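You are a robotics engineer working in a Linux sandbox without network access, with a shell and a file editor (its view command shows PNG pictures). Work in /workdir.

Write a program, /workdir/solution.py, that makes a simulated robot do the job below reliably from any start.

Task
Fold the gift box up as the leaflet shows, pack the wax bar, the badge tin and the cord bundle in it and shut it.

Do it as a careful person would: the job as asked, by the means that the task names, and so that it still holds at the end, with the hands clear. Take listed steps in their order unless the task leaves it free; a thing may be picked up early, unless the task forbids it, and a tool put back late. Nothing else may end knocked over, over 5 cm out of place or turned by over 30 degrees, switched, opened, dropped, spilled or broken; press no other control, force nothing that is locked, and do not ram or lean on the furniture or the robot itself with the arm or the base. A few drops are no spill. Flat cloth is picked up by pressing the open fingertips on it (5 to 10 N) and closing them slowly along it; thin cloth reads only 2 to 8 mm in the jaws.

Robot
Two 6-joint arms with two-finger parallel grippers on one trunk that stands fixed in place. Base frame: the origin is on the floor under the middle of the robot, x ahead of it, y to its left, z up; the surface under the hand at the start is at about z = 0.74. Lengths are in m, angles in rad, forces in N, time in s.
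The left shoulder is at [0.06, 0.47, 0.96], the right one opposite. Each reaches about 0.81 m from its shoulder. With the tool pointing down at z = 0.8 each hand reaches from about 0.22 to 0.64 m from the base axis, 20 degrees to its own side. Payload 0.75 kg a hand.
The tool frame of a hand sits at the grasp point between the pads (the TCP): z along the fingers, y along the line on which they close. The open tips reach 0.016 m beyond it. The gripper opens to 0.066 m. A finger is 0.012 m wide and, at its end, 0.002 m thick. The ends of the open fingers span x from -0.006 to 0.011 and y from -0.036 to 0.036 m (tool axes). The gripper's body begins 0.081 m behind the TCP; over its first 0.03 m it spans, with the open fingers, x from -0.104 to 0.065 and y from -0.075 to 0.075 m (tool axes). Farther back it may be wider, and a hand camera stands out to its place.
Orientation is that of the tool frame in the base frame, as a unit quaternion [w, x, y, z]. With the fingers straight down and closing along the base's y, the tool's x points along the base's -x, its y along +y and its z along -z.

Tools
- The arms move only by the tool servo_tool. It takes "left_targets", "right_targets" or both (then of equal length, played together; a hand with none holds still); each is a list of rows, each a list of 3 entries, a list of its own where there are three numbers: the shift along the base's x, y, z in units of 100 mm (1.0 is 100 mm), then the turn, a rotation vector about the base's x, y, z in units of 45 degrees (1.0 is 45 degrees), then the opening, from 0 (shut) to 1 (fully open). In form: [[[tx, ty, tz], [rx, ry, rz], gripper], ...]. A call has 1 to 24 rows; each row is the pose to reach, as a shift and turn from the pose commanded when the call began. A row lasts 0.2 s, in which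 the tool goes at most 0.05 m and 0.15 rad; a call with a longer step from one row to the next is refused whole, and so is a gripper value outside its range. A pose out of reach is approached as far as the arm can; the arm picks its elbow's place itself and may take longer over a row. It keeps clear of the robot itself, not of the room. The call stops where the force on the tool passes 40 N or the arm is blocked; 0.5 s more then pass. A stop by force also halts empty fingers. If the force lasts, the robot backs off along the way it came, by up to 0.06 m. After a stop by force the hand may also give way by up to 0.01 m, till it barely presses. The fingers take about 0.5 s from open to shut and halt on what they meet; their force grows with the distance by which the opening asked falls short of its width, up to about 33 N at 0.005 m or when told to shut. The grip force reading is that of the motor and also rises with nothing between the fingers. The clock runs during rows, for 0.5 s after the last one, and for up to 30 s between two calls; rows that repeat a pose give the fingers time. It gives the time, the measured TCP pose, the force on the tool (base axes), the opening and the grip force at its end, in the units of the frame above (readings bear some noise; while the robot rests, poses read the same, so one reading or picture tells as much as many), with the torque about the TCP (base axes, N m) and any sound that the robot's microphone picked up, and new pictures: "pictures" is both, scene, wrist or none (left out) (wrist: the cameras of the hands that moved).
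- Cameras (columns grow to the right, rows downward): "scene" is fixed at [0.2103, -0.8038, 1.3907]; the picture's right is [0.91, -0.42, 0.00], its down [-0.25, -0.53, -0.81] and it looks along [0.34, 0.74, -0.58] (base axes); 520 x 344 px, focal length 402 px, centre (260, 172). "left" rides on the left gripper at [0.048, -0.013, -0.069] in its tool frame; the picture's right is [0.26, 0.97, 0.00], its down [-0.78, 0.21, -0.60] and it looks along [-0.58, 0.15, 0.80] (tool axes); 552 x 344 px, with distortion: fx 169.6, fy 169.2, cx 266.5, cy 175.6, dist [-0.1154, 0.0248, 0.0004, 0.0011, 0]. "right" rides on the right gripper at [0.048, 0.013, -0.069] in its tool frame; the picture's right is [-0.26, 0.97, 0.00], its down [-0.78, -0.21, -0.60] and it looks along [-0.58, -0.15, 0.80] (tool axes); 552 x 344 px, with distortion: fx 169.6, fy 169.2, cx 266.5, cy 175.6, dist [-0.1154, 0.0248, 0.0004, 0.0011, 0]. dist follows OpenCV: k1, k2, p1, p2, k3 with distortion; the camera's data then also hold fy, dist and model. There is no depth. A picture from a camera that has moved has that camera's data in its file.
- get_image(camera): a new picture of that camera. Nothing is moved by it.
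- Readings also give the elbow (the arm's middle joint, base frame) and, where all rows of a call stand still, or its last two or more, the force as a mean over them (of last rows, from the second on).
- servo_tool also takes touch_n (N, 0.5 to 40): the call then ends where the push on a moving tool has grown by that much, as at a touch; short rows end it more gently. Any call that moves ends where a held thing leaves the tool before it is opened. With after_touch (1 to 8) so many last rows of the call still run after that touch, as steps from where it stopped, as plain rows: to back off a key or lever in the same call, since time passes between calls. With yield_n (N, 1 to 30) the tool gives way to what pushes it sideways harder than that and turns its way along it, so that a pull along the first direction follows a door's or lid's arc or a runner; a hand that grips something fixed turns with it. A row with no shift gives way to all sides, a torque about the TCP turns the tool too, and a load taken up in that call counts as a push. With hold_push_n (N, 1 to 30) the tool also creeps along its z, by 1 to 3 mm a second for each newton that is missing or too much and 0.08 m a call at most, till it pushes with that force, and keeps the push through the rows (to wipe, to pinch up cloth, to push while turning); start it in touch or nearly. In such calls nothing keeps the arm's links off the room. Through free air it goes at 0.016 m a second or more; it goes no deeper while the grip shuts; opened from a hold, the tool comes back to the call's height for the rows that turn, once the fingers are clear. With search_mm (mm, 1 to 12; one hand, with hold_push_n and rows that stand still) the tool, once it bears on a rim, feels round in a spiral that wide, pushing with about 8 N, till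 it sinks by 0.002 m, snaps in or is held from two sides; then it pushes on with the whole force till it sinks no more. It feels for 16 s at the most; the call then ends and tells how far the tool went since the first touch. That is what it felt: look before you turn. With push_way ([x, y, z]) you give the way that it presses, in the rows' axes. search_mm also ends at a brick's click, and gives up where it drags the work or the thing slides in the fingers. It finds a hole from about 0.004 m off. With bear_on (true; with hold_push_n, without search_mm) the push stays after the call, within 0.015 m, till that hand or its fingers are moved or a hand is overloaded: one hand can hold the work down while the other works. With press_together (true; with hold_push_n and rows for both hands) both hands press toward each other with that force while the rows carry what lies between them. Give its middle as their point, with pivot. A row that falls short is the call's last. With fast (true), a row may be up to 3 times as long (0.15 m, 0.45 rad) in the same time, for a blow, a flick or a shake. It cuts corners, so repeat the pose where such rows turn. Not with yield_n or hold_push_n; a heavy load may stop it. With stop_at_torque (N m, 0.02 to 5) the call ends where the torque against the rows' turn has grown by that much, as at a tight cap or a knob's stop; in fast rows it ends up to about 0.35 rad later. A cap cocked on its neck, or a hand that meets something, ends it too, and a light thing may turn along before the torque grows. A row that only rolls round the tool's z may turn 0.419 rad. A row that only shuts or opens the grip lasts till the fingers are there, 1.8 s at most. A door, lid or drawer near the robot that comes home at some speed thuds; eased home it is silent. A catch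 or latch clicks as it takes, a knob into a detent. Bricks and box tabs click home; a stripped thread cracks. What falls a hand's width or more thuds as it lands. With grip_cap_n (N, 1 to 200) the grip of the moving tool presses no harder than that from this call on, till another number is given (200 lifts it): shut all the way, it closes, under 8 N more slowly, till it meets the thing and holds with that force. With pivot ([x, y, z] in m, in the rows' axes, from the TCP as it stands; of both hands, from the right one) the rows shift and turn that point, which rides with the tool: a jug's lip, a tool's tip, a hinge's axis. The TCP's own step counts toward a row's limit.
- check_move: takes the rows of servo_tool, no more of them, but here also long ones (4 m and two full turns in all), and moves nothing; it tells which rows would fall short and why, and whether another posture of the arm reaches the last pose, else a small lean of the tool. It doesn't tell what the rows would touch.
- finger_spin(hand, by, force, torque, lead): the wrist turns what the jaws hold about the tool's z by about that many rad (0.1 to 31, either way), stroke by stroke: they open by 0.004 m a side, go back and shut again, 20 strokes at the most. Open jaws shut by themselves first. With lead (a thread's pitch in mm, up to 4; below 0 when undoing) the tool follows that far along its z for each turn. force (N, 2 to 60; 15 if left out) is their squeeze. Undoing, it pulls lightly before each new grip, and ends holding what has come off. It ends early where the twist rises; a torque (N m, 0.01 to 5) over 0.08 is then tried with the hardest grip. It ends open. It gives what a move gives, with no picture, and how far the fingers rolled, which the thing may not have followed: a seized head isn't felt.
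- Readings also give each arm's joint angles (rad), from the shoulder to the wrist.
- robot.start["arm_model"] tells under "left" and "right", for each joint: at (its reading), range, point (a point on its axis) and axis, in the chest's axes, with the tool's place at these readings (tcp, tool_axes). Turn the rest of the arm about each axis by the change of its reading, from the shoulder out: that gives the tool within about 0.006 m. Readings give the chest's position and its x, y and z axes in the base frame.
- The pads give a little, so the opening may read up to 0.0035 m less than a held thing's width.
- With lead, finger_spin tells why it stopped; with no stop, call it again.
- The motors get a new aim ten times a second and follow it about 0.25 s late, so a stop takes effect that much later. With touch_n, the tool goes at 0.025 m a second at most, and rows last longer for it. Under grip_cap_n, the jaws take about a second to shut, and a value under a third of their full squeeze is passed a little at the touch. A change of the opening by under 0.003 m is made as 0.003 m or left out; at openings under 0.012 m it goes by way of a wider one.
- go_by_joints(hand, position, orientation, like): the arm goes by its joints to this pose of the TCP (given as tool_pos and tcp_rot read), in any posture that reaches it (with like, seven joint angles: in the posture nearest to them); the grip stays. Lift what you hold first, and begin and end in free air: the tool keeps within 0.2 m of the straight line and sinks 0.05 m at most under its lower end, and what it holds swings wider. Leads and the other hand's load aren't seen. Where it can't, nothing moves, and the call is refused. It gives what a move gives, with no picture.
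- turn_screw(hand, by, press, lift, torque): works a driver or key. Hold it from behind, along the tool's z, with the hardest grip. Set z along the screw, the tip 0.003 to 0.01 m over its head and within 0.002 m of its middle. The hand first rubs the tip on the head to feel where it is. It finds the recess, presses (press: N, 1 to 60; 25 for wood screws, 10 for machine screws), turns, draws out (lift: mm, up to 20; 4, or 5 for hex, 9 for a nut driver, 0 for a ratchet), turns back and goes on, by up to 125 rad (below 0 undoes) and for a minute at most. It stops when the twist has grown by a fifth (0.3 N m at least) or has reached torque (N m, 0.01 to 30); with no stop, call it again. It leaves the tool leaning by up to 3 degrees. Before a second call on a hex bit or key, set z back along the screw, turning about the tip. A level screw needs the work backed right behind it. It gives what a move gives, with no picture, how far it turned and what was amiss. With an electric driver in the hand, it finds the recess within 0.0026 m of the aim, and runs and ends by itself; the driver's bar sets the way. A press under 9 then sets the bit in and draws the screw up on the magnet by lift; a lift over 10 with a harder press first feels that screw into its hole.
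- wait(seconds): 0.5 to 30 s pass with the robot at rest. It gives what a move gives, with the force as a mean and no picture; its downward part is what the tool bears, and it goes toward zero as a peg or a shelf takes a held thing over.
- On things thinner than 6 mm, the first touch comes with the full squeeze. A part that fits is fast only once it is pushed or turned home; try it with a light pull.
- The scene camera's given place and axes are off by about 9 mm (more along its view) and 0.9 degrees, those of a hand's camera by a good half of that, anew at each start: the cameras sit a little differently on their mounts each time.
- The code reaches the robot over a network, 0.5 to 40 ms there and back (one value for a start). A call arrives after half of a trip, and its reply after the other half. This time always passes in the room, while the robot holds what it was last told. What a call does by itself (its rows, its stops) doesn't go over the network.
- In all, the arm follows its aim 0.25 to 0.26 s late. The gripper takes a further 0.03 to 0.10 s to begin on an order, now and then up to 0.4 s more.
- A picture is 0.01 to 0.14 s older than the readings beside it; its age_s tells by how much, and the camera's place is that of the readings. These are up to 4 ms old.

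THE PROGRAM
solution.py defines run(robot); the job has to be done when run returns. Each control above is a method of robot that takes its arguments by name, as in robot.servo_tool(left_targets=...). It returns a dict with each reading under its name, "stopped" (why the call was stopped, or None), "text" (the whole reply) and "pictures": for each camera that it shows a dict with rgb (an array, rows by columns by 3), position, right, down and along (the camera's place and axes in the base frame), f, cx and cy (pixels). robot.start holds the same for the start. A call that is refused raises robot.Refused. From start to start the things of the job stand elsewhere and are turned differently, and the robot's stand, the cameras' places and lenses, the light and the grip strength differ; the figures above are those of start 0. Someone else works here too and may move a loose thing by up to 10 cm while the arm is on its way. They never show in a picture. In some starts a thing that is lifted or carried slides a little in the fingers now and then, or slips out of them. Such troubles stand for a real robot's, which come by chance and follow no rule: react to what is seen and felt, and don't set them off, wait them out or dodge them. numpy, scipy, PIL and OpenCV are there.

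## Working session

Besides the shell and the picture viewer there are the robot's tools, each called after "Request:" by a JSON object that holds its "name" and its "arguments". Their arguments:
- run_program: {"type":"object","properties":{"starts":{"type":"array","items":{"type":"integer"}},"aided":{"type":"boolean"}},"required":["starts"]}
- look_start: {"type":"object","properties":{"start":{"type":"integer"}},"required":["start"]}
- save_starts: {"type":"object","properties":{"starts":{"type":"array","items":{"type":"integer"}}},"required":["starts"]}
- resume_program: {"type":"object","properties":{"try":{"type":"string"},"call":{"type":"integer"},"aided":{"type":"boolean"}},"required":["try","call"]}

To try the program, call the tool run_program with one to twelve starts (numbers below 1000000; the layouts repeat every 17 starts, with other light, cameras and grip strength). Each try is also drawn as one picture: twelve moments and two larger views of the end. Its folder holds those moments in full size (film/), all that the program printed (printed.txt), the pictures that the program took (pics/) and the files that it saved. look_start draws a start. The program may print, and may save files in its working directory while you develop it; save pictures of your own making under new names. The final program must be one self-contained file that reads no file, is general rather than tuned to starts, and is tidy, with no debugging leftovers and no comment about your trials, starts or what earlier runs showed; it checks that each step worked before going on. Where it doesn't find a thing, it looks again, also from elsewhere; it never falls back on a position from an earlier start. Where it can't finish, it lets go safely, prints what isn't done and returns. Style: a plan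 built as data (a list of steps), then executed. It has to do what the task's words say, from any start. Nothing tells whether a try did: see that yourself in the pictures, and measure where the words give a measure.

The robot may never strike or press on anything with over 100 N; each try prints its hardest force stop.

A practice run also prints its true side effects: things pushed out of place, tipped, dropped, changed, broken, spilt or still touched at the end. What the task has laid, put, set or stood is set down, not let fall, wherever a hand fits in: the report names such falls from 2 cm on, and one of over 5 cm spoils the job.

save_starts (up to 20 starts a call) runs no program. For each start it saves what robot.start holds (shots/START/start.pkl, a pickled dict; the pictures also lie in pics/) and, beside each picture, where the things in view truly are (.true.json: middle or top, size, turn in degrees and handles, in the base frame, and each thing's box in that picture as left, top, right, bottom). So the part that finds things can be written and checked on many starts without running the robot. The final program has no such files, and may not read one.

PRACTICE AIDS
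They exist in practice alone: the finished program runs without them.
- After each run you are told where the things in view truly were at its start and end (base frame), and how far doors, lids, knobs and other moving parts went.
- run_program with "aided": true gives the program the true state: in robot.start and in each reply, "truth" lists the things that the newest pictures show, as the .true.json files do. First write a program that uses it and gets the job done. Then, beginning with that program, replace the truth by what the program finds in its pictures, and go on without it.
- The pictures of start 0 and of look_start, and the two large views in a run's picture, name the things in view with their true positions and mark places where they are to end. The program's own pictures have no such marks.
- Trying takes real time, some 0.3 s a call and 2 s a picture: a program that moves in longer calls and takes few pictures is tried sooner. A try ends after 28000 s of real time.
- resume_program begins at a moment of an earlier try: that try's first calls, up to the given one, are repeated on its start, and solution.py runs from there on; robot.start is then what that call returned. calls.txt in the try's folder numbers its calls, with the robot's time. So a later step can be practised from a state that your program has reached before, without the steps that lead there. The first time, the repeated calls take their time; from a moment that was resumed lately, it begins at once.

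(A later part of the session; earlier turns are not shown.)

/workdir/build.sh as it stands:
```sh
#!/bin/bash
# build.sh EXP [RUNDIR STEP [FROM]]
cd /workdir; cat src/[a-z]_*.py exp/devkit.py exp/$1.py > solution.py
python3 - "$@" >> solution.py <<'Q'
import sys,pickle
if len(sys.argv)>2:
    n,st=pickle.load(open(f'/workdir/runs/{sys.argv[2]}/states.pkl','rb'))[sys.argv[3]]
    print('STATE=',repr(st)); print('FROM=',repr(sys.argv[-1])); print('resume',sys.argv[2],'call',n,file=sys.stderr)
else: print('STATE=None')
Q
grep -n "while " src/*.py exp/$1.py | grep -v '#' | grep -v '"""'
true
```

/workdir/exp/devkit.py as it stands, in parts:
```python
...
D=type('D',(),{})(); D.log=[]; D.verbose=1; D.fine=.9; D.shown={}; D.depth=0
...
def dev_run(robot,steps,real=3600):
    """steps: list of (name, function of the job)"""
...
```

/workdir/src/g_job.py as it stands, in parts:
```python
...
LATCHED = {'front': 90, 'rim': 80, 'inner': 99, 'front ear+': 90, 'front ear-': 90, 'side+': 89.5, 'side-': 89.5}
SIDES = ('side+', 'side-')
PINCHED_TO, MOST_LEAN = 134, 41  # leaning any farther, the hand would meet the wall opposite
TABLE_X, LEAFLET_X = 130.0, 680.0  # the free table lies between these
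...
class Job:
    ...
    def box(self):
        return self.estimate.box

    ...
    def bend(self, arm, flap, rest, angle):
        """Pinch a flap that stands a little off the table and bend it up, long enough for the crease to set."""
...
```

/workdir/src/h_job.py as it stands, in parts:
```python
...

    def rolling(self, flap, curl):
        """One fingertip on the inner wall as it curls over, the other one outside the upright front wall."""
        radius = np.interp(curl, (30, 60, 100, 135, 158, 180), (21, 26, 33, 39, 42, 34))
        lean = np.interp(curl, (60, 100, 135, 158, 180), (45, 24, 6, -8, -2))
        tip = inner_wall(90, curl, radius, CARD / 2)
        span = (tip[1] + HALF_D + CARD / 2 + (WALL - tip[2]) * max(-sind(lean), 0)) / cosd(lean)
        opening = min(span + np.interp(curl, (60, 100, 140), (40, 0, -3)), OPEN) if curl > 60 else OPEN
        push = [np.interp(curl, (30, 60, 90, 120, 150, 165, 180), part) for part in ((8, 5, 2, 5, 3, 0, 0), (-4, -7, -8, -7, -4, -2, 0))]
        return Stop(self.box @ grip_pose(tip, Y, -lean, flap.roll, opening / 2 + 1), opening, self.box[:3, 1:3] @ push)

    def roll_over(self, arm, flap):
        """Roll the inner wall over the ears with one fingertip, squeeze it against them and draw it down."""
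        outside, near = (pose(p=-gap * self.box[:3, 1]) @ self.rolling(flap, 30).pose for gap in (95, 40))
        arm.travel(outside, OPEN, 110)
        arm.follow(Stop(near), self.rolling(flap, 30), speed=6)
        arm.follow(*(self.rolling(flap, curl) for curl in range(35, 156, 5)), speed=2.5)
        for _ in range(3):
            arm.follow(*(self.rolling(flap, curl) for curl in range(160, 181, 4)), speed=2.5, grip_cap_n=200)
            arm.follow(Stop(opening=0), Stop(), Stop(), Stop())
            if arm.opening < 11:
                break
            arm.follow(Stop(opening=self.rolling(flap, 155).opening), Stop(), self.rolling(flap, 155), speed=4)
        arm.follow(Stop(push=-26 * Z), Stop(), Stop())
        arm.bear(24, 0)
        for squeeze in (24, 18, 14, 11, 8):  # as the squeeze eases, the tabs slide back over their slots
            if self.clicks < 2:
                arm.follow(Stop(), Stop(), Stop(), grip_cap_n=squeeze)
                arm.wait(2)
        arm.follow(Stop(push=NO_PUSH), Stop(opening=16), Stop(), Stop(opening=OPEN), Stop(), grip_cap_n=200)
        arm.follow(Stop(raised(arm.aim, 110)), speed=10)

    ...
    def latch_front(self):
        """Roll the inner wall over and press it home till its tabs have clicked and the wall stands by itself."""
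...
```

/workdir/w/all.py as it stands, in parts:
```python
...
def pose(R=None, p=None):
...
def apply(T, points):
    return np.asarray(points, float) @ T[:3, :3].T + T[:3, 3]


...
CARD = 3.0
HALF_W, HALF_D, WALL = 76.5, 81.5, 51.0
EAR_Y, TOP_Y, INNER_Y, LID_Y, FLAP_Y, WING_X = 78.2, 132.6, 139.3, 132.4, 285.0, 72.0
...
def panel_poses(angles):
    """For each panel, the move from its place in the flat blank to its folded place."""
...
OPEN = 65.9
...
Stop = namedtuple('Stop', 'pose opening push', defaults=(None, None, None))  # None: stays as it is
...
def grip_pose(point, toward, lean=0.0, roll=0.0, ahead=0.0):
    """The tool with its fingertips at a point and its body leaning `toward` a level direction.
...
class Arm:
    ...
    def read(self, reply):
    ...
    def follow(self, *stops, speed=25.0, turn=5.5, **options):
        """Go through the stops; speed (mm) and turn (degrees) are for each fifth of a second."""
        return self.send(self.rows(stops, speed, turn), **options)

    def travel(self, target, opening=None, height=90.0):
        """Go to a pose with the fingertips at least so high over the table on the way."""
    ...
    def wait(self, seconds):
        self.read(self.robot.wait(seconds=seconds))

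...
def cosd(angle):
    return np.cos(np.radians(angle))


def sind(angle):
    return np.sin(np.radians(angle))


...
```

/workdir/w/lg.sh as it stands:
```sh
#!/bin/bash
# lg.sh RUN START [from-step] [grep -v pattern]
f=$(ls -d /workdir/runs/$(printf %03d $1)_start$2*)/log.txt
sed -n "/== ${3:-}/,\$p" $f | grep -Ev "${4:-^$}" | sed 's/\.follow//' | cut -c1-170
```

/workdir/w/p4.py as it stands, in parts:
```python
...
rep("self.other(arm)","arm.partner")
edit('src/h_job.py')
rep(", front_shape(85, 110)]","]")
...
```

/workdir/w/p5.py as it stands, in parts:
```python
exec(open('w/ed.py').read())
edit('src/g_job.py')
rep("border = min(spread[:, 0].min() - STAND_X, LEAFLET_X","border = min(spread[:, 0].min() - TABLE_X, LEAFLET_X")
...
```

```bash
cd /workdir; cat w/ed.py; cat > w/e1.py <<'E'
exec(open('w/ed.py').read())
s=open('src/h_job.py').read()
a=s.index('    def rolling(self, flap, curl):'); b=s.index('        arm.follow(Stop(push=-26 * Z), Stop(), Stop())')
s=s[:a]+'''    def rolling(self, flap, stage):
        """One fingertip on the inner wall as it curls over, the other one outside the upright front wall."""
        rim, inner, radius, lean, slack, *push = (np.interp(stage, range(len(ROLL)), column) for column in ROLL.T)
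        tip = apply(panel_poses({'front': 90, 'rim': rim, 'inner': inner})['inner'], (0, -INNER_Y - radius, 0))
        span = (tip[1] + HALF_D + CARD / 2 + (WALL - tip[2]) * max(-sind(lean), 0)) / cosd(lean)
        opening = min(span + slack, OPEN)
        return Stop(self.box @ grip_pose(tip, Y, -lean, flap.roll, opening / 2 + 1), opening, self.box[:3, 1:3] @ push)

    def roll_over(self, arm, flap):
        """Roll the inner wall over the ears with one fingertip, squeeze it against them and draw it down."""
        def through(first, last):
            arm.follow(*(self.rolling(flap, stage) for stage in np.linspace(first, last, 1 + int(6 * (last - first)))), speed=2.5)
        outside, near = (pose(p=-gap * self.box[:3, 1]) @ self.rolling(flap, 0).pose for gap in (95, 40))
        arm.travel(outside, OPEN, 110)
        arm.follow(Stop(near), self.rolling(flap, 0), speed=6, grip_cap_n=200)
        through(0, 4)
        arm.wait(6)
        through(4, 7)
        for _ in range(3):
            through(7, 8)
            arm.follow(Stop(opening=0), Stop(), Stop(), Stop())
            if arm.opening < 11:
                break
            arm.follow(Stop(opening=self.rolling(flap, 7).opening), Stop(), self.rolling(flap, 7), speed=4)
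'''+s[b:]
open('src/h_job.py','w').write(s)
s=open('src/g_job.py').read()
s=s.replace('''SIDES = ('side+', 'side-')
''','''# Stages of rolling the inner wall over: the angles of the rim and the inner wall, the fingertip's distance from the
# crease between them, the hand's lean, the other finger's gap to the front wall and the push inward and upward.
# The fingertip starts close to that crease, so that the rim takes the bend.
ROLL = np.array([(5, 28, 7, 45, 55, 9, -5), (30, 30, 7, 45, 45, 9, -10), (60, 30, 7, 38, 20, 6, -14),
                 (80, 30, 7, 30, 4, 4, -14), (100, 30, 7, 22, 0, 3, -11), (95, 37, 20, 14, 0, 3, -6),
                 (92, 46, 35, 5, -2, 3, -4), (92, 66, 40, -8, -3, 1.5, -3), (90, 90, 32, -2, -3, 0, 0)])
SIDES = ('side+', 'side-')
''')
open('src/g_job.py','w').write(s)
E
python3 w/e1.py; cat exp/all.py; cat > exp/g4.py <<'E'
def trial(j):
    D.fine=.4
    j.latch_front()
def run(robot): dev_run(robot,[('latch',trial)],3000)
E
sed -i 's/for attempt in range(8):\n            hooked/X/' src/h_job.py
cat >> exp/g4.py <<'E'
_ro=Job.roll_over
def ro(self,*a):
    D.rolls=getattr(D,'rolls',0)+1
    if D.rolls>1: raise RuntimeError('second roll')
    return _ro(self,*a)
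Job.roll_over=ro
E
./build.sh g4 053_start6 latch
```

```text
def edit(path):
    global s,P
    P='/workdir/'+path; s=open(P).read()
def save(): open(P,'w').write(s)
def swap(start,end,new):
    global s
    a=s.index(start); b=s.index(end,a) if end else len(s); s=s[:a]+new+s[b:]; save()
def rep(a,b):
    global s
    assert a in s,a
    s=s.replace(a,b); save()
_together=Job.together
def together(self,pairs): _together(self,pairs); _show(self.left,'both'); _show(self.right,'both')
Job.together=together
def _do(j,step):
    D.fine=.4 if step.action in (Job.shut,Job.latch_front) else .9
    if not j.carry_out(step): raise Trouble('gave up: '+step.what)
NAMES='find items sides clear backears startfront frontears raise latch wings flap topack bar tin cord shut'.split()
STEPS=[(n,lambda j,s=s:_do(j,s)) for n,s in zip(NAMES,PLAN)]+[('retire',lambda j:(j.retire(),snap(j,j.right,'scene')))]
def run(robot): dev_run(robot,STEPS,7000)resume 053_start6 call 418
```

Request:
{"name": "resume_program", "arguments": {"try": "053_start6", "call": 418, "aided": true}}

```text
start 6: the program ran to its end; ended at 959 s after 19 calls; force stops 0; side effects: none; picture: runs/058_start6/film.png
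truly, at the start (base frame, m): gift box middle [0.464, -0.199, 0.741], turned -162.0 degrees; wax bar middle [0.6, 0.045, 0.749], turned 42.0 degrees; gift box inside top [0.465, -0.2, 0.743], turned -162.0 degrees; badge tin middle [0.47, 0.078, 0.749], turned 171.0 degrees; cord bundle middle [0.649, -0.109, 0.749], turned -67.0 degrees; gift box inner wall middle [0.413, -0.042, 0.741], turned to 0.0 degrees (shut 90.0, open 0.0); gift box wall top middle [0.422, -0.069, 0.741], turned to -0.0 degrees (shut 90.0, open 0.0); gift box right side middle [0.367, -0.23, 0.741], turned to -0.0 degrees (shut 90.0, open 0.0); gift box right back ear middle [0.4, -0.332, 0.741], turned to 0.0 degrees (shut 90.0, open 0.0); gift box front wall middle [0.431, -0.097, 0.741], turned to -0.0 degrees (shut 90.0, open 0.0); gift box back wall middle [0.497, -0.301, 0.741], turned to -0.0 degrees (shut 90.0, open 0.0); gift box right front ear middle [0.334, -0.128, 0.741], turned to -0.0 degrees (shut 90.0, open 0.0); gift box left front ear middle [0.528, -0.065, 0.741], turned to -0.0 degrees (shut 90.0, open 0.0); gift box left side middle [0.562, -0.167, 0.741], turned to -0.0 degrees (shut 90.0, open 0.0); gift box right lid wing middle [0.443, -0.429, 0.741], turned to 0.0 degrees (shut 90.0, open 0.0); gift box left back ear middle [0.594, -0.269, 0.741], turned to 0.0 degrees (shut 90.0, open 0.0)
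truly, at the end (base frame, m): gift box middle [0.338, -0.024, 0.742], turned 180.0 degrees; wax bar middle [0.544, 0.317, 0.749], turned 90.0 degrees; gift box inside top [0.338, -0.025, 0.743], turned 180.0 degrees; badge tin middle [0.442, 0.322, 0.749], turned 138.0 degrees; cord bundle middle [0.517, 0.221, 0.749], turned -90.0 degrees; gift box lid middle [0.338, -0.233, 0.741], turned to 0.0 degrees (shut 90.0, open 0.0); gift box wall top middle [0.339, 0.055, 0.793], turned to 79.5 degrees (shut 90.0, open 0.0); gift box inner wall middle [0.339, 0.051, 0.769], turned to 99.5 degrees (shut 90.0, open 0.0); gift box front wall middle [0.339, 0.058, 0.767], turned to 89.5 degrees (shut 90.0, open 0.0); gift box right lid wing middle [0.246, -0.236, 0.742], turned to 0.1 degrees (shut 90.0, open 0.0); gift box left lid wing middle [0.429, -0.237, 0.742], turned to 0.2 degrees (shut 90.0, open 0.0); gift box lid flap middle [0.337, -0.33, 0.742], turned to 0.1 degrees (shut 90.0, open 0.0); gift box back wall middle [0.338, -0.131, 0.742], turned to -0.0 degrees (shut 90.0, open 0.0); gift box right back ear middle [0.289, -0.106, 0.768], turned to 82.1 degrees (shut 90.0, open 0.0); gift box left back ear middle [0.386, -0.105, 0.767], turned to 83.3 degrees (shut 90.0, open 0.0); gift box left side middle [0.415, -0.024, 0.767], turned to 89.5 degrees (shut 90.0, open 0.0)
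truly, parts that move: gift box inner wall turns from 90 (shut) to 0 (open) degrees: 0 at the start, 0 to 107.4 on the way, 99.5 at the end; gift box wall top turns from 90 (shut) to 0 (open) degrees: -0 at the start, -1.1 to 93.6 on the way, 79.5 at the end; gift box right side turns from 90 (shut) to 0 (open) degrees: -0 at the start, -0 to 89.7 on the way, 89.7 at the end; gift box right back ear turns from 90 (shut) to 0 (open) degrees: 0 at the start, 0 to 82.1 on the way, 82.1 at the end; gift box front wall turns from 90 (shut) to 0 (open) degrees: -0 at the start, -0 to 91 on the way, 89.5 at the end; gift box back wall turns from 90 (shut) to 0 (open) degrees: -0 at the start, -0.1 to 0.2 on the way, -0 at the end; gift box right front ear turns from 90 (shut) to 0 (open) degrees: -0 at the start, -0 to 105.2 on the way, 89.6 at the end; gift box left front ear turns from 90 (shut) to 0 (open) degrees: -0 at the start, -0 to 105.4 on the way, 89.6 at the end
#437 959s latch_front.lift_off r [-1 220 81] L0 e[1.2 0.8 -2.2] F[1 1 -3] w65.6/0 | 338,-24,180 
END call 437 real 73s inner=100 rim=80 s+=90 be+=82 front=90 back=-0 fe+=90 fe-=90 s-=90 w+=0 be-=83 lid=0 w-=0 flap=0
```

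```bash
cd /workdir; w/lg.sh 58 6
```

```text
== latch at call 418
#419 910s roll_over.travel l [1 -196 44] L45 e[0.8 -0.1 0.6] F[3 -2 3] w66.0/0 | 339,-23,180 
#420 914s roll_over l [-1 -101 41] L45 e[-1.2 -0.0 -2.3] F[3 -9 5] w62.2/0 | 339,-23,180 inner=39.0 rim=9.6 front=90.7 fe+=93.8 fe-=93.7
#422 921s through l [-2 -76 48] L22 e[-2.3 1.2 3.1] F[6 -9 16] w18.8/11 | 339,-23,180 inner=49.9 rim=59.7 fe+=104.9 fe-=105.3
#423 928s wait l [-2 -75 48] L22 e[-2.4 1.2 3.0] F[5 -9 17] w18.7/11 | 339,-23,180 inner=51.2 fe+=104.4 fe-=104.7
#427 936s through l [-3 -72 18] L8 e[-3.3 0.2 0.2] F[3 -7 4] w27.1/2 | 339,-23,180 inner=61.2 rim=93.6 s+=89.7 fe+=90.0 fe-=90.0
#428 938s through l [-2 -79 21] L2 e[-2.5 -1.2 -0.2] F[-4 4 -2] w10.6/10 | 339,-23,180 inner=107.3 rim=69.5 front=89.9 fe+=89.6 fe-=89.6
#429 940s roll_over l [-2 -80 21] L2 e[-2.3 -2.0 -0.2] F[-3 5 -3] w8.5/20 | 339,-23,180 rim=72.8
#430 941s roll_over l [-3 -81 20] L2 e[-2.5 -2.3 -1.2] F[-4 6 13] w8.5/20 | 339,-23,180 
#431 942s roll_over.bear l [-3 -81 20] L1 e[-2.6 -2.4 -1.2] F[-5 6 19] w8.5/20 | 339,-23,180 inner=106.6 rim=73.6
#432 943s roll_over.bear l [-2 -81 19] L1 e[-2.5 -2.7 -2.0] F[-5 6 19] w8.6/20 | 339,-23,180 inner=100.3 rim=80.2 heard: click, click
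#433 944s roll_over.bear l [-3 -81 19] L1 e[-2.6 -2.7 -2.1] F[-7 10 24] w8.6/20 | 339,-23,180 
#434 946s roll_over l [-0 -83 19] L2 e[-0.3 -4.5 -1.6] F[-3 3 -2] w66.0/0 | 339,-23,180 inner=99.5 rim=79.5 front=89.5
#435 949s roll_over l [-3 -77 128] L2 e[-2.8 0.8 -3.0] F[-0 0 -3] w66.0/0 | 339,-23,180 
#436 refind ok moved[-2.7  5.5 -0.1] err[ 0.6  5.6 -0.3] front=96(90) rim=40(80) inner=41(100) be-=83(83)
#437 959s latch_front.lift_off r [-1 220 81] L0 e[1.2 0.8 -2.2] F[1 1 -3] w65.6/0 | 338,-24,180 
END call 437 real 73s inner=100 rim=80 s+=90 be+=82 front=90 back=-0 fe+=90 fe-=90 s-=90 w+=0 be-=83 lid=0 w-=0 flap=0
```

```bash
cd /workdir; cat src/e_track.py
```

```text
# ---------------------------------------------------------------- tracking the box

class Outline:
    """Where a camera (posed in the box frame) should see card against the bare table."""

    def __init__(self, picture, camera, box, angles, chosen=slice(None)):
        poses = panel_poses(angles)
        stack = np.array(list(poses.values()))[EDGE_PANEL[chosen]]
        R, eye, back = stack[:, :3, :3], camera[:3, 3], inv(camera)
        middle = np.einsum('nij,nj->ni', R, EDGE_POINT[chosen]) + stack[:, :3, 3]
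        outward = np.einsum('nij,nj->ni', R, EDGE_NORMAL[chosen])
        tangent = np.cross(R[:, :, 2], outward)
        across = unit(np.cross(tangent, middle - eye))
        across *= np.where(np.sum(across * outward, 1) < 0, -1, 1)[:, None]
        face = R[:, :, 2] * np.sign(np.sum(across * R[:, :, 2], 1))[:, None]
        self.points = middle + CARD / 2 * np.where(EDGE_CREASED[chosen, None], across, face)
        self.moves = EDGE_MOVES[chosen]
        self.picture, self.back, self.poses = picture, back, poses
        self.pixels = self.project(self.points)
        way = (self.project(self.points + 0.1 * tangent) - self.pixels) / 0.1
        self.weight = np.minimum(np.linalg.norm(way, axis=1) / 0.8, 1) if picture.name != 'scene' else np.ones(len(way))
        self.normal = unit(way)[:, ::-1] * (1, -1)
        self.normal *= np.sign(np.sum(self.normal * (self.project(self.points + across) - self.pixels), 1))[:, None]
        rays = middle - eye
        far = np.linalg.norm(rays, axis=1)
        behind = apply(box, eye + rays * eye[2] / np.maximum(-rays[:, 2:], 1e-3))
        self.free = picture.shows(apply(back, self.points), 4) & (far > 70) & (abs(behind[:, :2] - TABLE_MIDDLE) < TABLE_HALF).all(1)
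        pixel = far[:, None] / picture.focal[0]
        for gap in (0.5 + 1.5 * pixel, 0.5 + 4 * pixel):
            self.free &= np.isinf(first_hit(poses, eye, self.points + across * gap))

    def project(self, points):
        return self.picture.project(apply(self.back, points))

    def agreement(self, gap=3.0):
        """For each point, from 1 (card inside and table outside) to -1 (the picture contradicts it)."""
        inside, outside = self.pixels - gap * self.normal, self.pixels + gap * self.normal
        card, table, lit = self.picture.card, self.picture.table, self.picture.lit
        wrong = np.maximum(sample(table, inside) * sample(lit, inside), sample(card, outside) * sample(lit, outside))
        return self.free * self.weight * (sample(card, inside) * sample(table, outside) - wrong)

    def match(self, reach):
        """How far along its normal each point's edge lies in the picture, and where one was found."""
        offsets = np.arange(-np.max(reach), np.max(reach) + 0.01, 0.5)
        n = self.normal[:, None]
        grid = self.pixels[:, None] + n * offsets[:, None]
        picture = self.picture
        step = sample(picture.bluish, grid + n) - sample(picture.bluish, grid - n)
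        score = step * (sample(picture.card, grid - 3 * n) > 0.5) * (sample(picture.table, grid + 3 * n) > 0.5)
        score *= abs(offsets) <= np.reshape(reach, (-1, 1))
        best = np.argmax(score * (1 - 0.4 * abs(offsets) / offsets[-1]), 1)
        near = np.maximum(score - 0.6 * score.max(1, keepdims=True), 0) * (abs(offsets - offsets[best, None]) < 1.6)
        return near @ offsets / np.maximum(near.sum(1), 1e-6), self.free & (score.max(1) > 8) & (near.sum(1) > 0)

    def slopes(self):
        """Pixels along the normals for a turn and a shift of the whole box, and for a turn of each crease."""
        pull = np.stack([np.sum((self.project(self.points + 0.01 * e) - self.pixels) * self.normal, 1) / 0.01
                         for e in np.eye(3)], 1)
        columns = []
        for name in CREASES:
            panel, T = PANELS[name], self.poses[name]
            columns.append(np.cross(self.points - apply(T, panel.point), pull) @ (T[:3, :3] @ panel.axis))
        return np.hstack([np.radians(np.cross(self.points, pull)), pull, np.radians(np.array(columns).T) * self.moves])


class Estimate:
    """A Kalman filter over the box's place, its creases, and the errors of the joints and cameras."""

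    JOINTS = {'left': slice(4, 10), 'right': slice(10, 16)}
    CAMERAS = {'scene': slice(16, 22), 'left': slice(22, 28), 'right': slice(28, 34)}
    FOLDS = slice(34, None)
    JITTER = vec(0.15, 0.15, 0.15, 0.5, 0.5, 0.5)
    locked = ()

    def __init__(self, mounts):
        self.mounts = mounts
        self.x = np.r_[0, 0, 0, TABLE_Z, np.zeros(30 + len(CREASES))]
        joints, hand = (0.3, 0.5, 0.5, 1.5, 1.8, 1.8), (0.4, 0.4, 0.4, 0.3, 0.3, 0.3)
        spread = np.r_[20, 20, 5, 1.5, joints, joints, 0.7, 0.7, 0.7, 7, 7, 7, hand, hand, [0.1] * len(CREASES)]
        self.P = np.diag(spread ** 2)

    @property
    def box(self):
        return flat_pose(*self.x[:4])

    @property
    def angles(self):
        return dict(zip(CREASES, self.x[self.FOLDS]))

    @property
    def loose(self):
        """The bent creases that nothing holds."""
        return [name for name, angle in self.angles.items() if abs(angle) > 5 and name not in self.locked]

    def offsets(self, side):
        return self.x[self.JOINTS[side]]

    def spread(self, crease):
        i = self.FOLDS.start + CREASES.index(crease)
        return np.sqrt(self.P[i, i])

    def reset(self, i, value, spread):
        self.x[i] = value
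        self.P[i, :] = self.P[:, i] = 0
        self.P[i, i] = spread ** 2

    def expect_box(self, box, shift, turn):
        for i, (value, spread) in enumerate(((box[0, 3], shift), (box[1, 3], shift), (yaw_of(box), turn))):
            self.reset(i, value, spread)

    def expect_crease(self, crease, angle, spread):
        self.reset(self.FOLDS.start + CREASES.index(crease), angle, spread)

    def expect(self, shape):
        """A shape gives some creases an angle and a spread each."""
        for crease, (angle, spread) in shape.items():
            self.expect_crease(crease, angle, spread)

    def lock(self, angles):
        self.locked = (*self.locked, *angles)
        for crease, angle in angles.items():
            self.expect_crease(crease, angle, 0.1)

    def loosen(self):
        """Allow for small moves of the box, its bent creases and the joints since the last look."""
        joints = [0.03, 0.04, 0.04, 0.12, 0.12, 0.12]
        creases = [0.3 * (name in self.loose) for name in CREASES]
        self.P += np.diag(np.r_[0.8, 0.8, 0.25, 0, joints, joints, np.zeros(18), creases] ** 2)

    def camera(self, picture, x=None):
        """The true pose of the camera that took a picture."""
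        x = self.x if x is None else x
        error = x[self.CAMERAS[picture.name]]
        if picture.name == 'scene':
            return pose(rot(error[:3]) @ picture.read_pose[:3, :3], picture.read_pose[:3, 3] + error[3:])
        tool = tool_at(picture.name, picture.joints + x[self.JOINTS[picture.name]])
        R = rot(error[:3])
        return tool @ pose(R, TIP - R @ TIP + error[3:]) @ self.mounts[picture.name]

    def view(self, picture, u):
        """The camera's pose in the box frame; u is the state followed by this one picture's own error."""
        return inv(flat_pose(*u[:4])) @ self.camera(picture, u) @ pose(rot(u[-6:-3]), u[-3:])

    def outline(self, picture, u, chosen=slice(None)):
        return Outline(picture, self.view(picture, u), flat_pose(*u[:4]), dict(zip(CREASES, u[self.FOLDS])), chosen)

    def slopes(self, picture, u, outline):
        """Pixels along the outline's normals for a change of each entry of u."""
        H = np.zeros((6 + len(CREASES), len(u)))
        H[6:, self.FOLDS.start:-6] = np.eye(len(CREASES))
        here = self.view(picture, u)
        used = np.r_[0:4, self.JOINTS.get(picture.name, slice(0, 0)), self.CAMERAS[picture.name], -6:0]
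        for i in used:
            move = here @ inv(self.view(picture, u + 0.01 * np.eye(len(u))[i]))
            H[:6, i] = np.r_[rotvec(move), move[:3, 3]] / 0.01
        return outline.slopes() @ H

    def scan(self, picture, u, crease, spread):
        """The angle of a doubtful crease at which the outline agrees best with the picture."""
        i = self.FOLDS.start + CREASES.index(crease)
        chosen = EDGE_MOVES[:, CREASES.index(crease)]
        angles = np.arange(max(u[i] - 4 * spread, -60 if 'ear' in crease else 0), u[i] + 3 * spread, 2.0)
        scores = [self.outline(picture, u + (a - u[i]) * np.eye(len(u))[i], chosen).agreement().sum()
                  - 0.5 * ((a - u[i]) / spread) ** 2 for a in angles]
        return angles[np.argmax(scores)] if max(scores) > 3 else u[i]

    def fit(self, picture):
        """The state that explains a picture best, its covariance, and how many outline points agree and disagree."""
        prior = np.r_[self.x, np.zeros(6)]
        P = block_diag(self.P, np.diag(self.JITTER ** 2))
        known, u = np.linalg.inv(P), prior.copy()
        doubtful = [name for name in CREASES if self.spread(name) > 6]
        firm = ~EDGE_MOVES[:, [CREASES.index(name) for name in doubtful]].any(1)
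        for turn, limit in enumerate((40, 26, 14, 7, 4, 5, 3, 2.5)):
            if turn == 5:
                for name in doubtful:
                    u[self.FOLDS.start + CREASES.index(name)] = self.scan(picture, u, name, self.spread(name))
            outline = self.outline(picture, u)
            J = self.slopes(picture, u, outline)
            reach = np.minimum(2.5 + 3.5 * np.sqrt(np.sum((J @ P) * J, 1)), limit)
            gaps, found = outline.match(reach)
            found &= firm | (turn >= 5)
            J, gaps, step = J[found], gaps[found], np.zeros(len(u))
            for soft in (max(limit / 2, 1.0), max(limit / 4, 0.8), max(limit / 6, 0.6)):
                weight = outline.weight[found] / (1 + ((gaps - J @ step) / soft) ** 2) / 1.2 ** 2
                information = known + (J.T * weight) @ J
                step = np.linalg.solve(information, (J.T * weight) @ gaps + known @ (prior - u))
            u += step
        agreement = self.outline(picture, u).agreement()
        surprise = (u - prior) @ known @ (u - prior)
        return u[:-6], np.linalg.inv(information)[:-6, :-6], agreement.clip(0).sum(), -agreement.clip(None, 0).sum(), surprise

    def update(self, picture, strictness):
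        """Take a picture in if it shows the box about where it is thought to be; gives how well it agrees."""
        x, P, right, wrong, surprise = self.fit(picture)
        score = right - 3 * wrong - 10 - strictness * max(surprise - 20, 0)
        if score > 0:
            self.x, self.P = x, P
        return score if score > 0 or wrong > 15 or surprise > 20 else 0

    def search(self, pictures, shift, turn):
        """Places within so much of the expected one, best first, where the box would cover card and no table."""
        points = card_points(self.angles, 9)[::8]
        steps = np.arange(-shift, shift + 1, 14.0)
        shifts = np.array([(dx, dy, 0) for dx in steps for dy in steps])
        views = [(p, inv(self.camera(p)), p.card - 1.5 * p.table) for p in pictures]
        found = []
        for yaw in self.x[2] + np.arange(-turn, turn + 1, 6.0):
            places = apply(flat_pose(*self.x[:2], yaw, self.x[3]), points) + shifts[:, None]
            score = np.zeros(len(shifts))
            for picture, back, plane in views:
                seen = apply(back, places)
                score += np.sum(sample(plane, picture.project(seen), 0) * picture.shows(seen, 0), 1)
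            found.append((score.max(), *(self.x[:2] + shifts[score.argmax(), :2]), yaw))
        return [flat_pose(*place) for _, *place in sorted(found, reverse=True)[:4]]
```

```bash
cd /workdir; w/lg.sh 53 10 shut | head -75
```

```text
== shut at call 769
#770 1654s park.travel l [-25 33 147] L0 e[-0.9 0.0 -3.1] F[0 0 -4] w66.0/0 | 328,45,179 back=0.0 be-=83.9 flap=69.5
#771 1659s park.travel l [10 -338 170] L0 e[-1.2 0.5 -0.5] F[-5 1 0] w66.0/0 | 328,45,179 
#772 1662s drag_box.travel r [-0 206 72] L0 e[-0.5 1.1 -1.4] F[3 4 1] w66.0/0 | 328,45,179 
#773 look r 69/0/8 moved[-0.4  2.2  0. ] err[ 6.  -1.  -0.2] be+=84(71)
#774 1664s drag_box r [2 207 9] L0 e[1.9 1.5 0.4] F[-0 0 2] w66.0/0 | 328,45,179 
#775 1665s drag_box.press r [2 207 3] L0 e[2.4 1.7 0.5] F[0 3 19] w65.3/0 | 328,45,179 
#776 1666s drag_box.press r [2 207 3] L0 e[2.4 1.6 0.5] F[2 4 17] w65.3/0 | 328,45,179 
#777 1668s drag_box r [-9 285 3] L1 e[4.3 0.6 -0.3] F[-2 -7 5] w66.0/0 | 335,-17,179 
#778 1670s drag_box r [2 210 80] L1 e[-1.3 -1.9 2.0] F[0 1 -3] w66.0/0 | 335,-17,179 
#779 look s 208/-0/1 moved[-4.3 13.6  0.6] err[5.7 0.6 0.5] be+=84(71)
#779 look r 69/0/1 moved[-0.2 -0.7 -0. ] err[ 5.5 -0.   0.5] be+=84(71)
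#780 1672s park.travel r [0 222 151] L0 e[-0.6 -1.7 0.4] F[1 0 -3] w66.0/0 | 335,-17,179 
#781 1674s park.travel r [9 363 172] L0 e[1.7 -0.4 1.4] F[-5 -3 -1] w66.0/0 | 335,-17,179 
#782 1678s hold_tray.travel l [10 -30 85] L25 e[-1.7 0.7 2.6] F[1 -2 2] w45.1/0 | 335,-17,179 
#783 look l 65/4/2 moved[ 0.8 -0.   0.1] err[ 6.3 -0.1  0.6] be+=82(71)
#784 1680s hold_tray l [12 -33 28] L25 e[-0.3 -2.4 0.3] F[-2 1 3] w45.1/0 | 335,-17,179 
#785 1681s hold_tray.press l [12 -32 25] L25 e[0.2 -1.4 2.7] F[2 -2 16] w44.9/0 | 335,-17,179 
#786 1682s hold_tray.press l [12 -32 25] L25 e[0.2 -1.4 2.7] F[2 -4 16] w44.9/0 | 335,-17,179 
#787 1683s hold_tray.press l [12 -32 25] L25 e[0.1 -1.2 2.7] F[0 -1 16] w44.9/0 | 335,-17,179 
#788 1687s lift_lid.travel r [-74 222 73] L35 e[-2.2 -0.1 0.6] F[-1 -2 2] w40.3/0 | 335,-17,179 
#789 look r 123/0/3 moved[-1.1  0.  -0.2] err[ 5.2 -0.   0.4] be+=82(71)
#790 1690s lift_lid r [-72 224 22] L35 e[-0.1 1.5 -0.5] F[2 -1 2] w40.3/0 | 335,-17,179 
#791 1691s lift_lid r [-72 224 21] L35 e[0.1 1.6 -1.2] F[1 0 2] w2.0/28 | 335,-17,179 w-=90.5
#792 1697s lift_lid r [-74 148 116] L32 e[-2.0 6.0 -3.8] F[8 11 -3] w2.0/28 | 335,-17,179 tilt2 z4 s+=88.3 back=14.1 be+=72.9 lid=50.1 w-=89.1
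#793 1705s wait r [-75 146 117] L32 e[-3.0 4.5 -2.6] F[6 10 -3] w2.0/28 | 335,-17,180 tilt2 z2 back=17.4 be+=76.2 lid=47.4
#794 1708s lift_lid r [-72 208 61] L12 e[0.0 1.6 -2.7] F[-7 -4 -3] w2.0/28 | 334,-16,179 lid=16.3 w-=90.5
#795 1710s lift_lid r [-73 207 123] L13 e[-0.8 -0.3 -1.0] F[1 -1 -3] w39.8/0 | 334,-16,179 back=1.9 lid=17.4
#796 refind ok moved[-0.4  0.5  0. ] err[ 5.8 -0.5  0.5] back=5(2) lid=13(17) flap=71(69) be+=85(77) be-=85(84)
#797 1714s swing_lid.travel r [-74 208 129] L13 e[-1.2 -0.1 -1.0] F[1 0 -4] w39.8/0 | 334,-16,179 
#799 1724s swing_lid.travel r [3 311 63] L45 e[3.3 -0.7 -2.1] F[-2 -0 2] w66.0/0 | 334,-17,179 
#800 1727s swing_lid r [-2 262 15] L45 e[-2.3 -0.1 -0.4] F[3 2 2] w66.0/0 | 334,-17,179 lid=18.5
#802 1737s swing_lid r [-27 85 141] L39 e[-26.8 26.5 2.0] F[5 26 10] w66.0/0 | 335,-15,179 tilt5 z6 back=22.6 be+=99.8 be-=95.6 lid=86.6
#803 1743s wait r [-20 76 138] L39 e[-20.0 17.1 -0.9] F[-0 13 1] w65.3/0 | 332,-11,177 tilt2 z2 back=33.0 be+=98.5 be-=93.9 lid=79.9
#804 1745s swing_lid.lift_off l [9 -30 72] L25 e[-2.3 -0.1 -0.0] F[-0 -0 -4] w45.1/0 | 327,16,179 back=26.9 be+=84.9 be-=85.0 lid=82.7
#805 1746s swing_lid l [13 -122 71] L25 e[1.6 -1.9 -1.5] F[-3 4 -3] w45.1/0 | 327,16,179 
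#806 1750s swing_lid r [-1 -1 98] L31 e[-1.4 1.9 2.0] F[4 6 1] w66.0/0 | 328,114,179 back=22.0 lid=71.1
#807 1751s tuck_flap.travel l [11 -119 92] L25 e[0.2 1.0 1.3] F[1 1 -5] w45.1/0 | 328,115,179 
#809 1757s tuck_flap.travel l [3 -111 126] L50 e[3.2 -0.5 -1.6] F[-4 2 -1] w42.0/0 | 328,116,179 
#810 look s 22/150/5 REJECTED moved[0. 0. 0.] err[  11.8 -132.5    0.5] back=90(22) lid=62(71) be+=90(85) be-=90(85)
#810 look l 22/78/3 REJECTED moved[0. 0. 0.] err[  11.8 -132.5    0.5] back=90(22) lid=62(71) be+=90(85) be-=90(85)
#811 refind ok moved[ -7.  130.2  -1.3] err[ 4.8 -2.3 -0.8] back=45(22) lid=45(71) be+=85(85) w+=95(91) be-=83(85) w-=97(91)
shut the lid: the wings do not go in
#812 1770s wait r [-12 127 98] L31 e[-1.2 -0.3 2.2] F[1 2 1] w66.0/0 | 328,117,179 
#813 1771s let_go r [-12 127 98] L31 e[0.0 -0.1 -0.0] F[-2 -2 -1] w66.0/0 | 328,118,179 lid=70.4
#814 1773s let_go r [17 178 124] L31 e[0.1 -0.0 -0.7] F[-2 -5 -1] w66.0/0 | 328,118,179 lid=53.8
#815 1774s wait l [-6 19 127] L50 e[1.9 -2.0 -0.9] F[-1 1 0] w42.0/0 | 328,118,179 
#816 1775s let_go l [-4 19 128] L50 e[1.1 0.3 0.3] F[1 0 0] w51.9/0 | 328,118,179 
#817 1777s let_go l [31 -29 152] L50 e[-0.5 -0.9 -0.1] F[-4 3 -2] w51.9/0 | 328,118,179 back=15.9
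#818 1778s park.travel r [15 178 147] L31 e[-1.7 -0.2 -2.7] F[0 1 -3] w66.0/0 | 328,118,179 lid=54.8
#819 1783s park.travel r [-14 494 170] L0 e[-1.2 0.3 -0.3] F[-4 -2 -0] w66.0/0 | 328,118,179 back=11.4 lid=41.5
#820 1786s park.travel l [12 -267 173] L0 e[0.6 -1.1 2.6] F[-1 -0 -3] w66.0/0 | 328,118,179 
#821 1787s carry_out.travel r [-13 496 229] L0 e[-0.7 2.4 -1.0] F[0 -1 -3] w66.0/0 | 328,118,179 
#822 1790s carry_out.travel r [-8 234 230] L0 e[-0.9 0.1 0.2] F[4 6 -2] w66.0/0 | 328,118,179 
#823 refind ok moved[1.9 2.3 0.9] err[ 6.7 -2.   0.1] back=14(11) lid=39(42) flap=69(69) w+=94(91) be-=85(85) w-=94(91)
#824 1804s park.travel r [-3 496 170] L0 e[0.2 0.2 -0.3] F[-4 -3 -0] w66.0/0 | 328,118,179 
#825 1808s hold_tray.travel l [11 -31 81] L25 e[-0.7 -0.2 -1.3] F[2 -3 1] w44.2/0 | 328,118,179 
#826 look l 67/1/3 moved[-2.1  0.9  0.1] err[ 4.6 -1.1  0.2] 
#827 1810s hold_tray l [12 -33 27] L25 e[0.4 -1.9 -0.7] F[-0 1 2] w44.2/0 | 328,118,179 
#828 1812s hold_tray.press l [11 -32 24] L25 e[-1.0 -1.0 2.3] F[2 -4 19] w44.0/0 | 328,118,179 
#829 1813s hold_tray.press l [11 -32 24] L25 e[-1.0 -1.0 2.3] F[0 -2 14] w44.0/0 | 328,118,179 
#831 1819s swing_lid.travel r [-2 313 65] L45 e[-1.6 0.8 0.4] F[-2 1 2] w66.0/0 | 328,118,179 
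#832 1822s swing_lid r [-0 263 15] L45 e[-0.4 0.8 0.4] F[3 2 2] w66.0/0 | 328,118,179 
#834 1831s swing_lid r [-22 77 144] L39 e[-22.0 18.7 4.7] F[7 26 10] w66.0/0 | 331,121,180 tilt3 z4 be+=98.2 lid=82.7
#835 1838s wait r [-21 72 141] L39 e[-20.7 13.7 1.6] F[1 13 4] w65.6/0 | 331,123,179 be+=97.7 lid=77.0
#836 1839s swing_lid.lift_off l [12 -30 71] L25 e[-0.1 0.6 -1.3] F[-1 -0 -4] w44.2/0 | 320,168,179 be+=84.9 lid=74.8
#837 1840s swing_lid l [13 -122 70] L25 e[1.2 -1.0 -1.5] F[-5 2 -2] w44.2/0 | 320,168,179 
#838 1844s swing_lid r [0 -4 100] L31 e[0.0 -0.8 4.4] F[4 10 1] w66.0/0 | 322,241,179 back=26.5 lid=72.7
#839 1845s tuck_flap.travel l [13 -122 88] L25 e[1.3 -0.6 -1.7] F[-0 0 -4] w44.2/0 | 322,241,179 
#840 1850s tuck_flap.travel l [2 -111 127] L50 e[2.1 -0.7 -1.0] F[0 1 2] w41.1/0 | 322,242,179 
#841 look s 11/108/6 REJECTED moved[0. 0. 0.] err[  10.6 -125.1    0.2] back=90(26) lid=62(73) be+=90(85) be-=90(85) w-=94(91)
#841 look l 22/76/5 REJECTED moved[0. 0. 0.] err[  10.6 -125.1    0.2] back=90(26) lid=62(73) be+=90(85) be-=90(85) w-=94(91)
#842 refind ok moved[ -5.7 124.4  -0.2] err[ 5.  -0.6 -0. ] back=42(26) lid=53(73) be+=84(85) w+=93(91) be-=84(85) w-=94(91)
shut the lid: the wings do not go in
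#843 1863s wait r [-7 119 100] L31 e[0.4 -2.5 3.8] F[2 4 1] w66.0/0 | 322,243,179 
```

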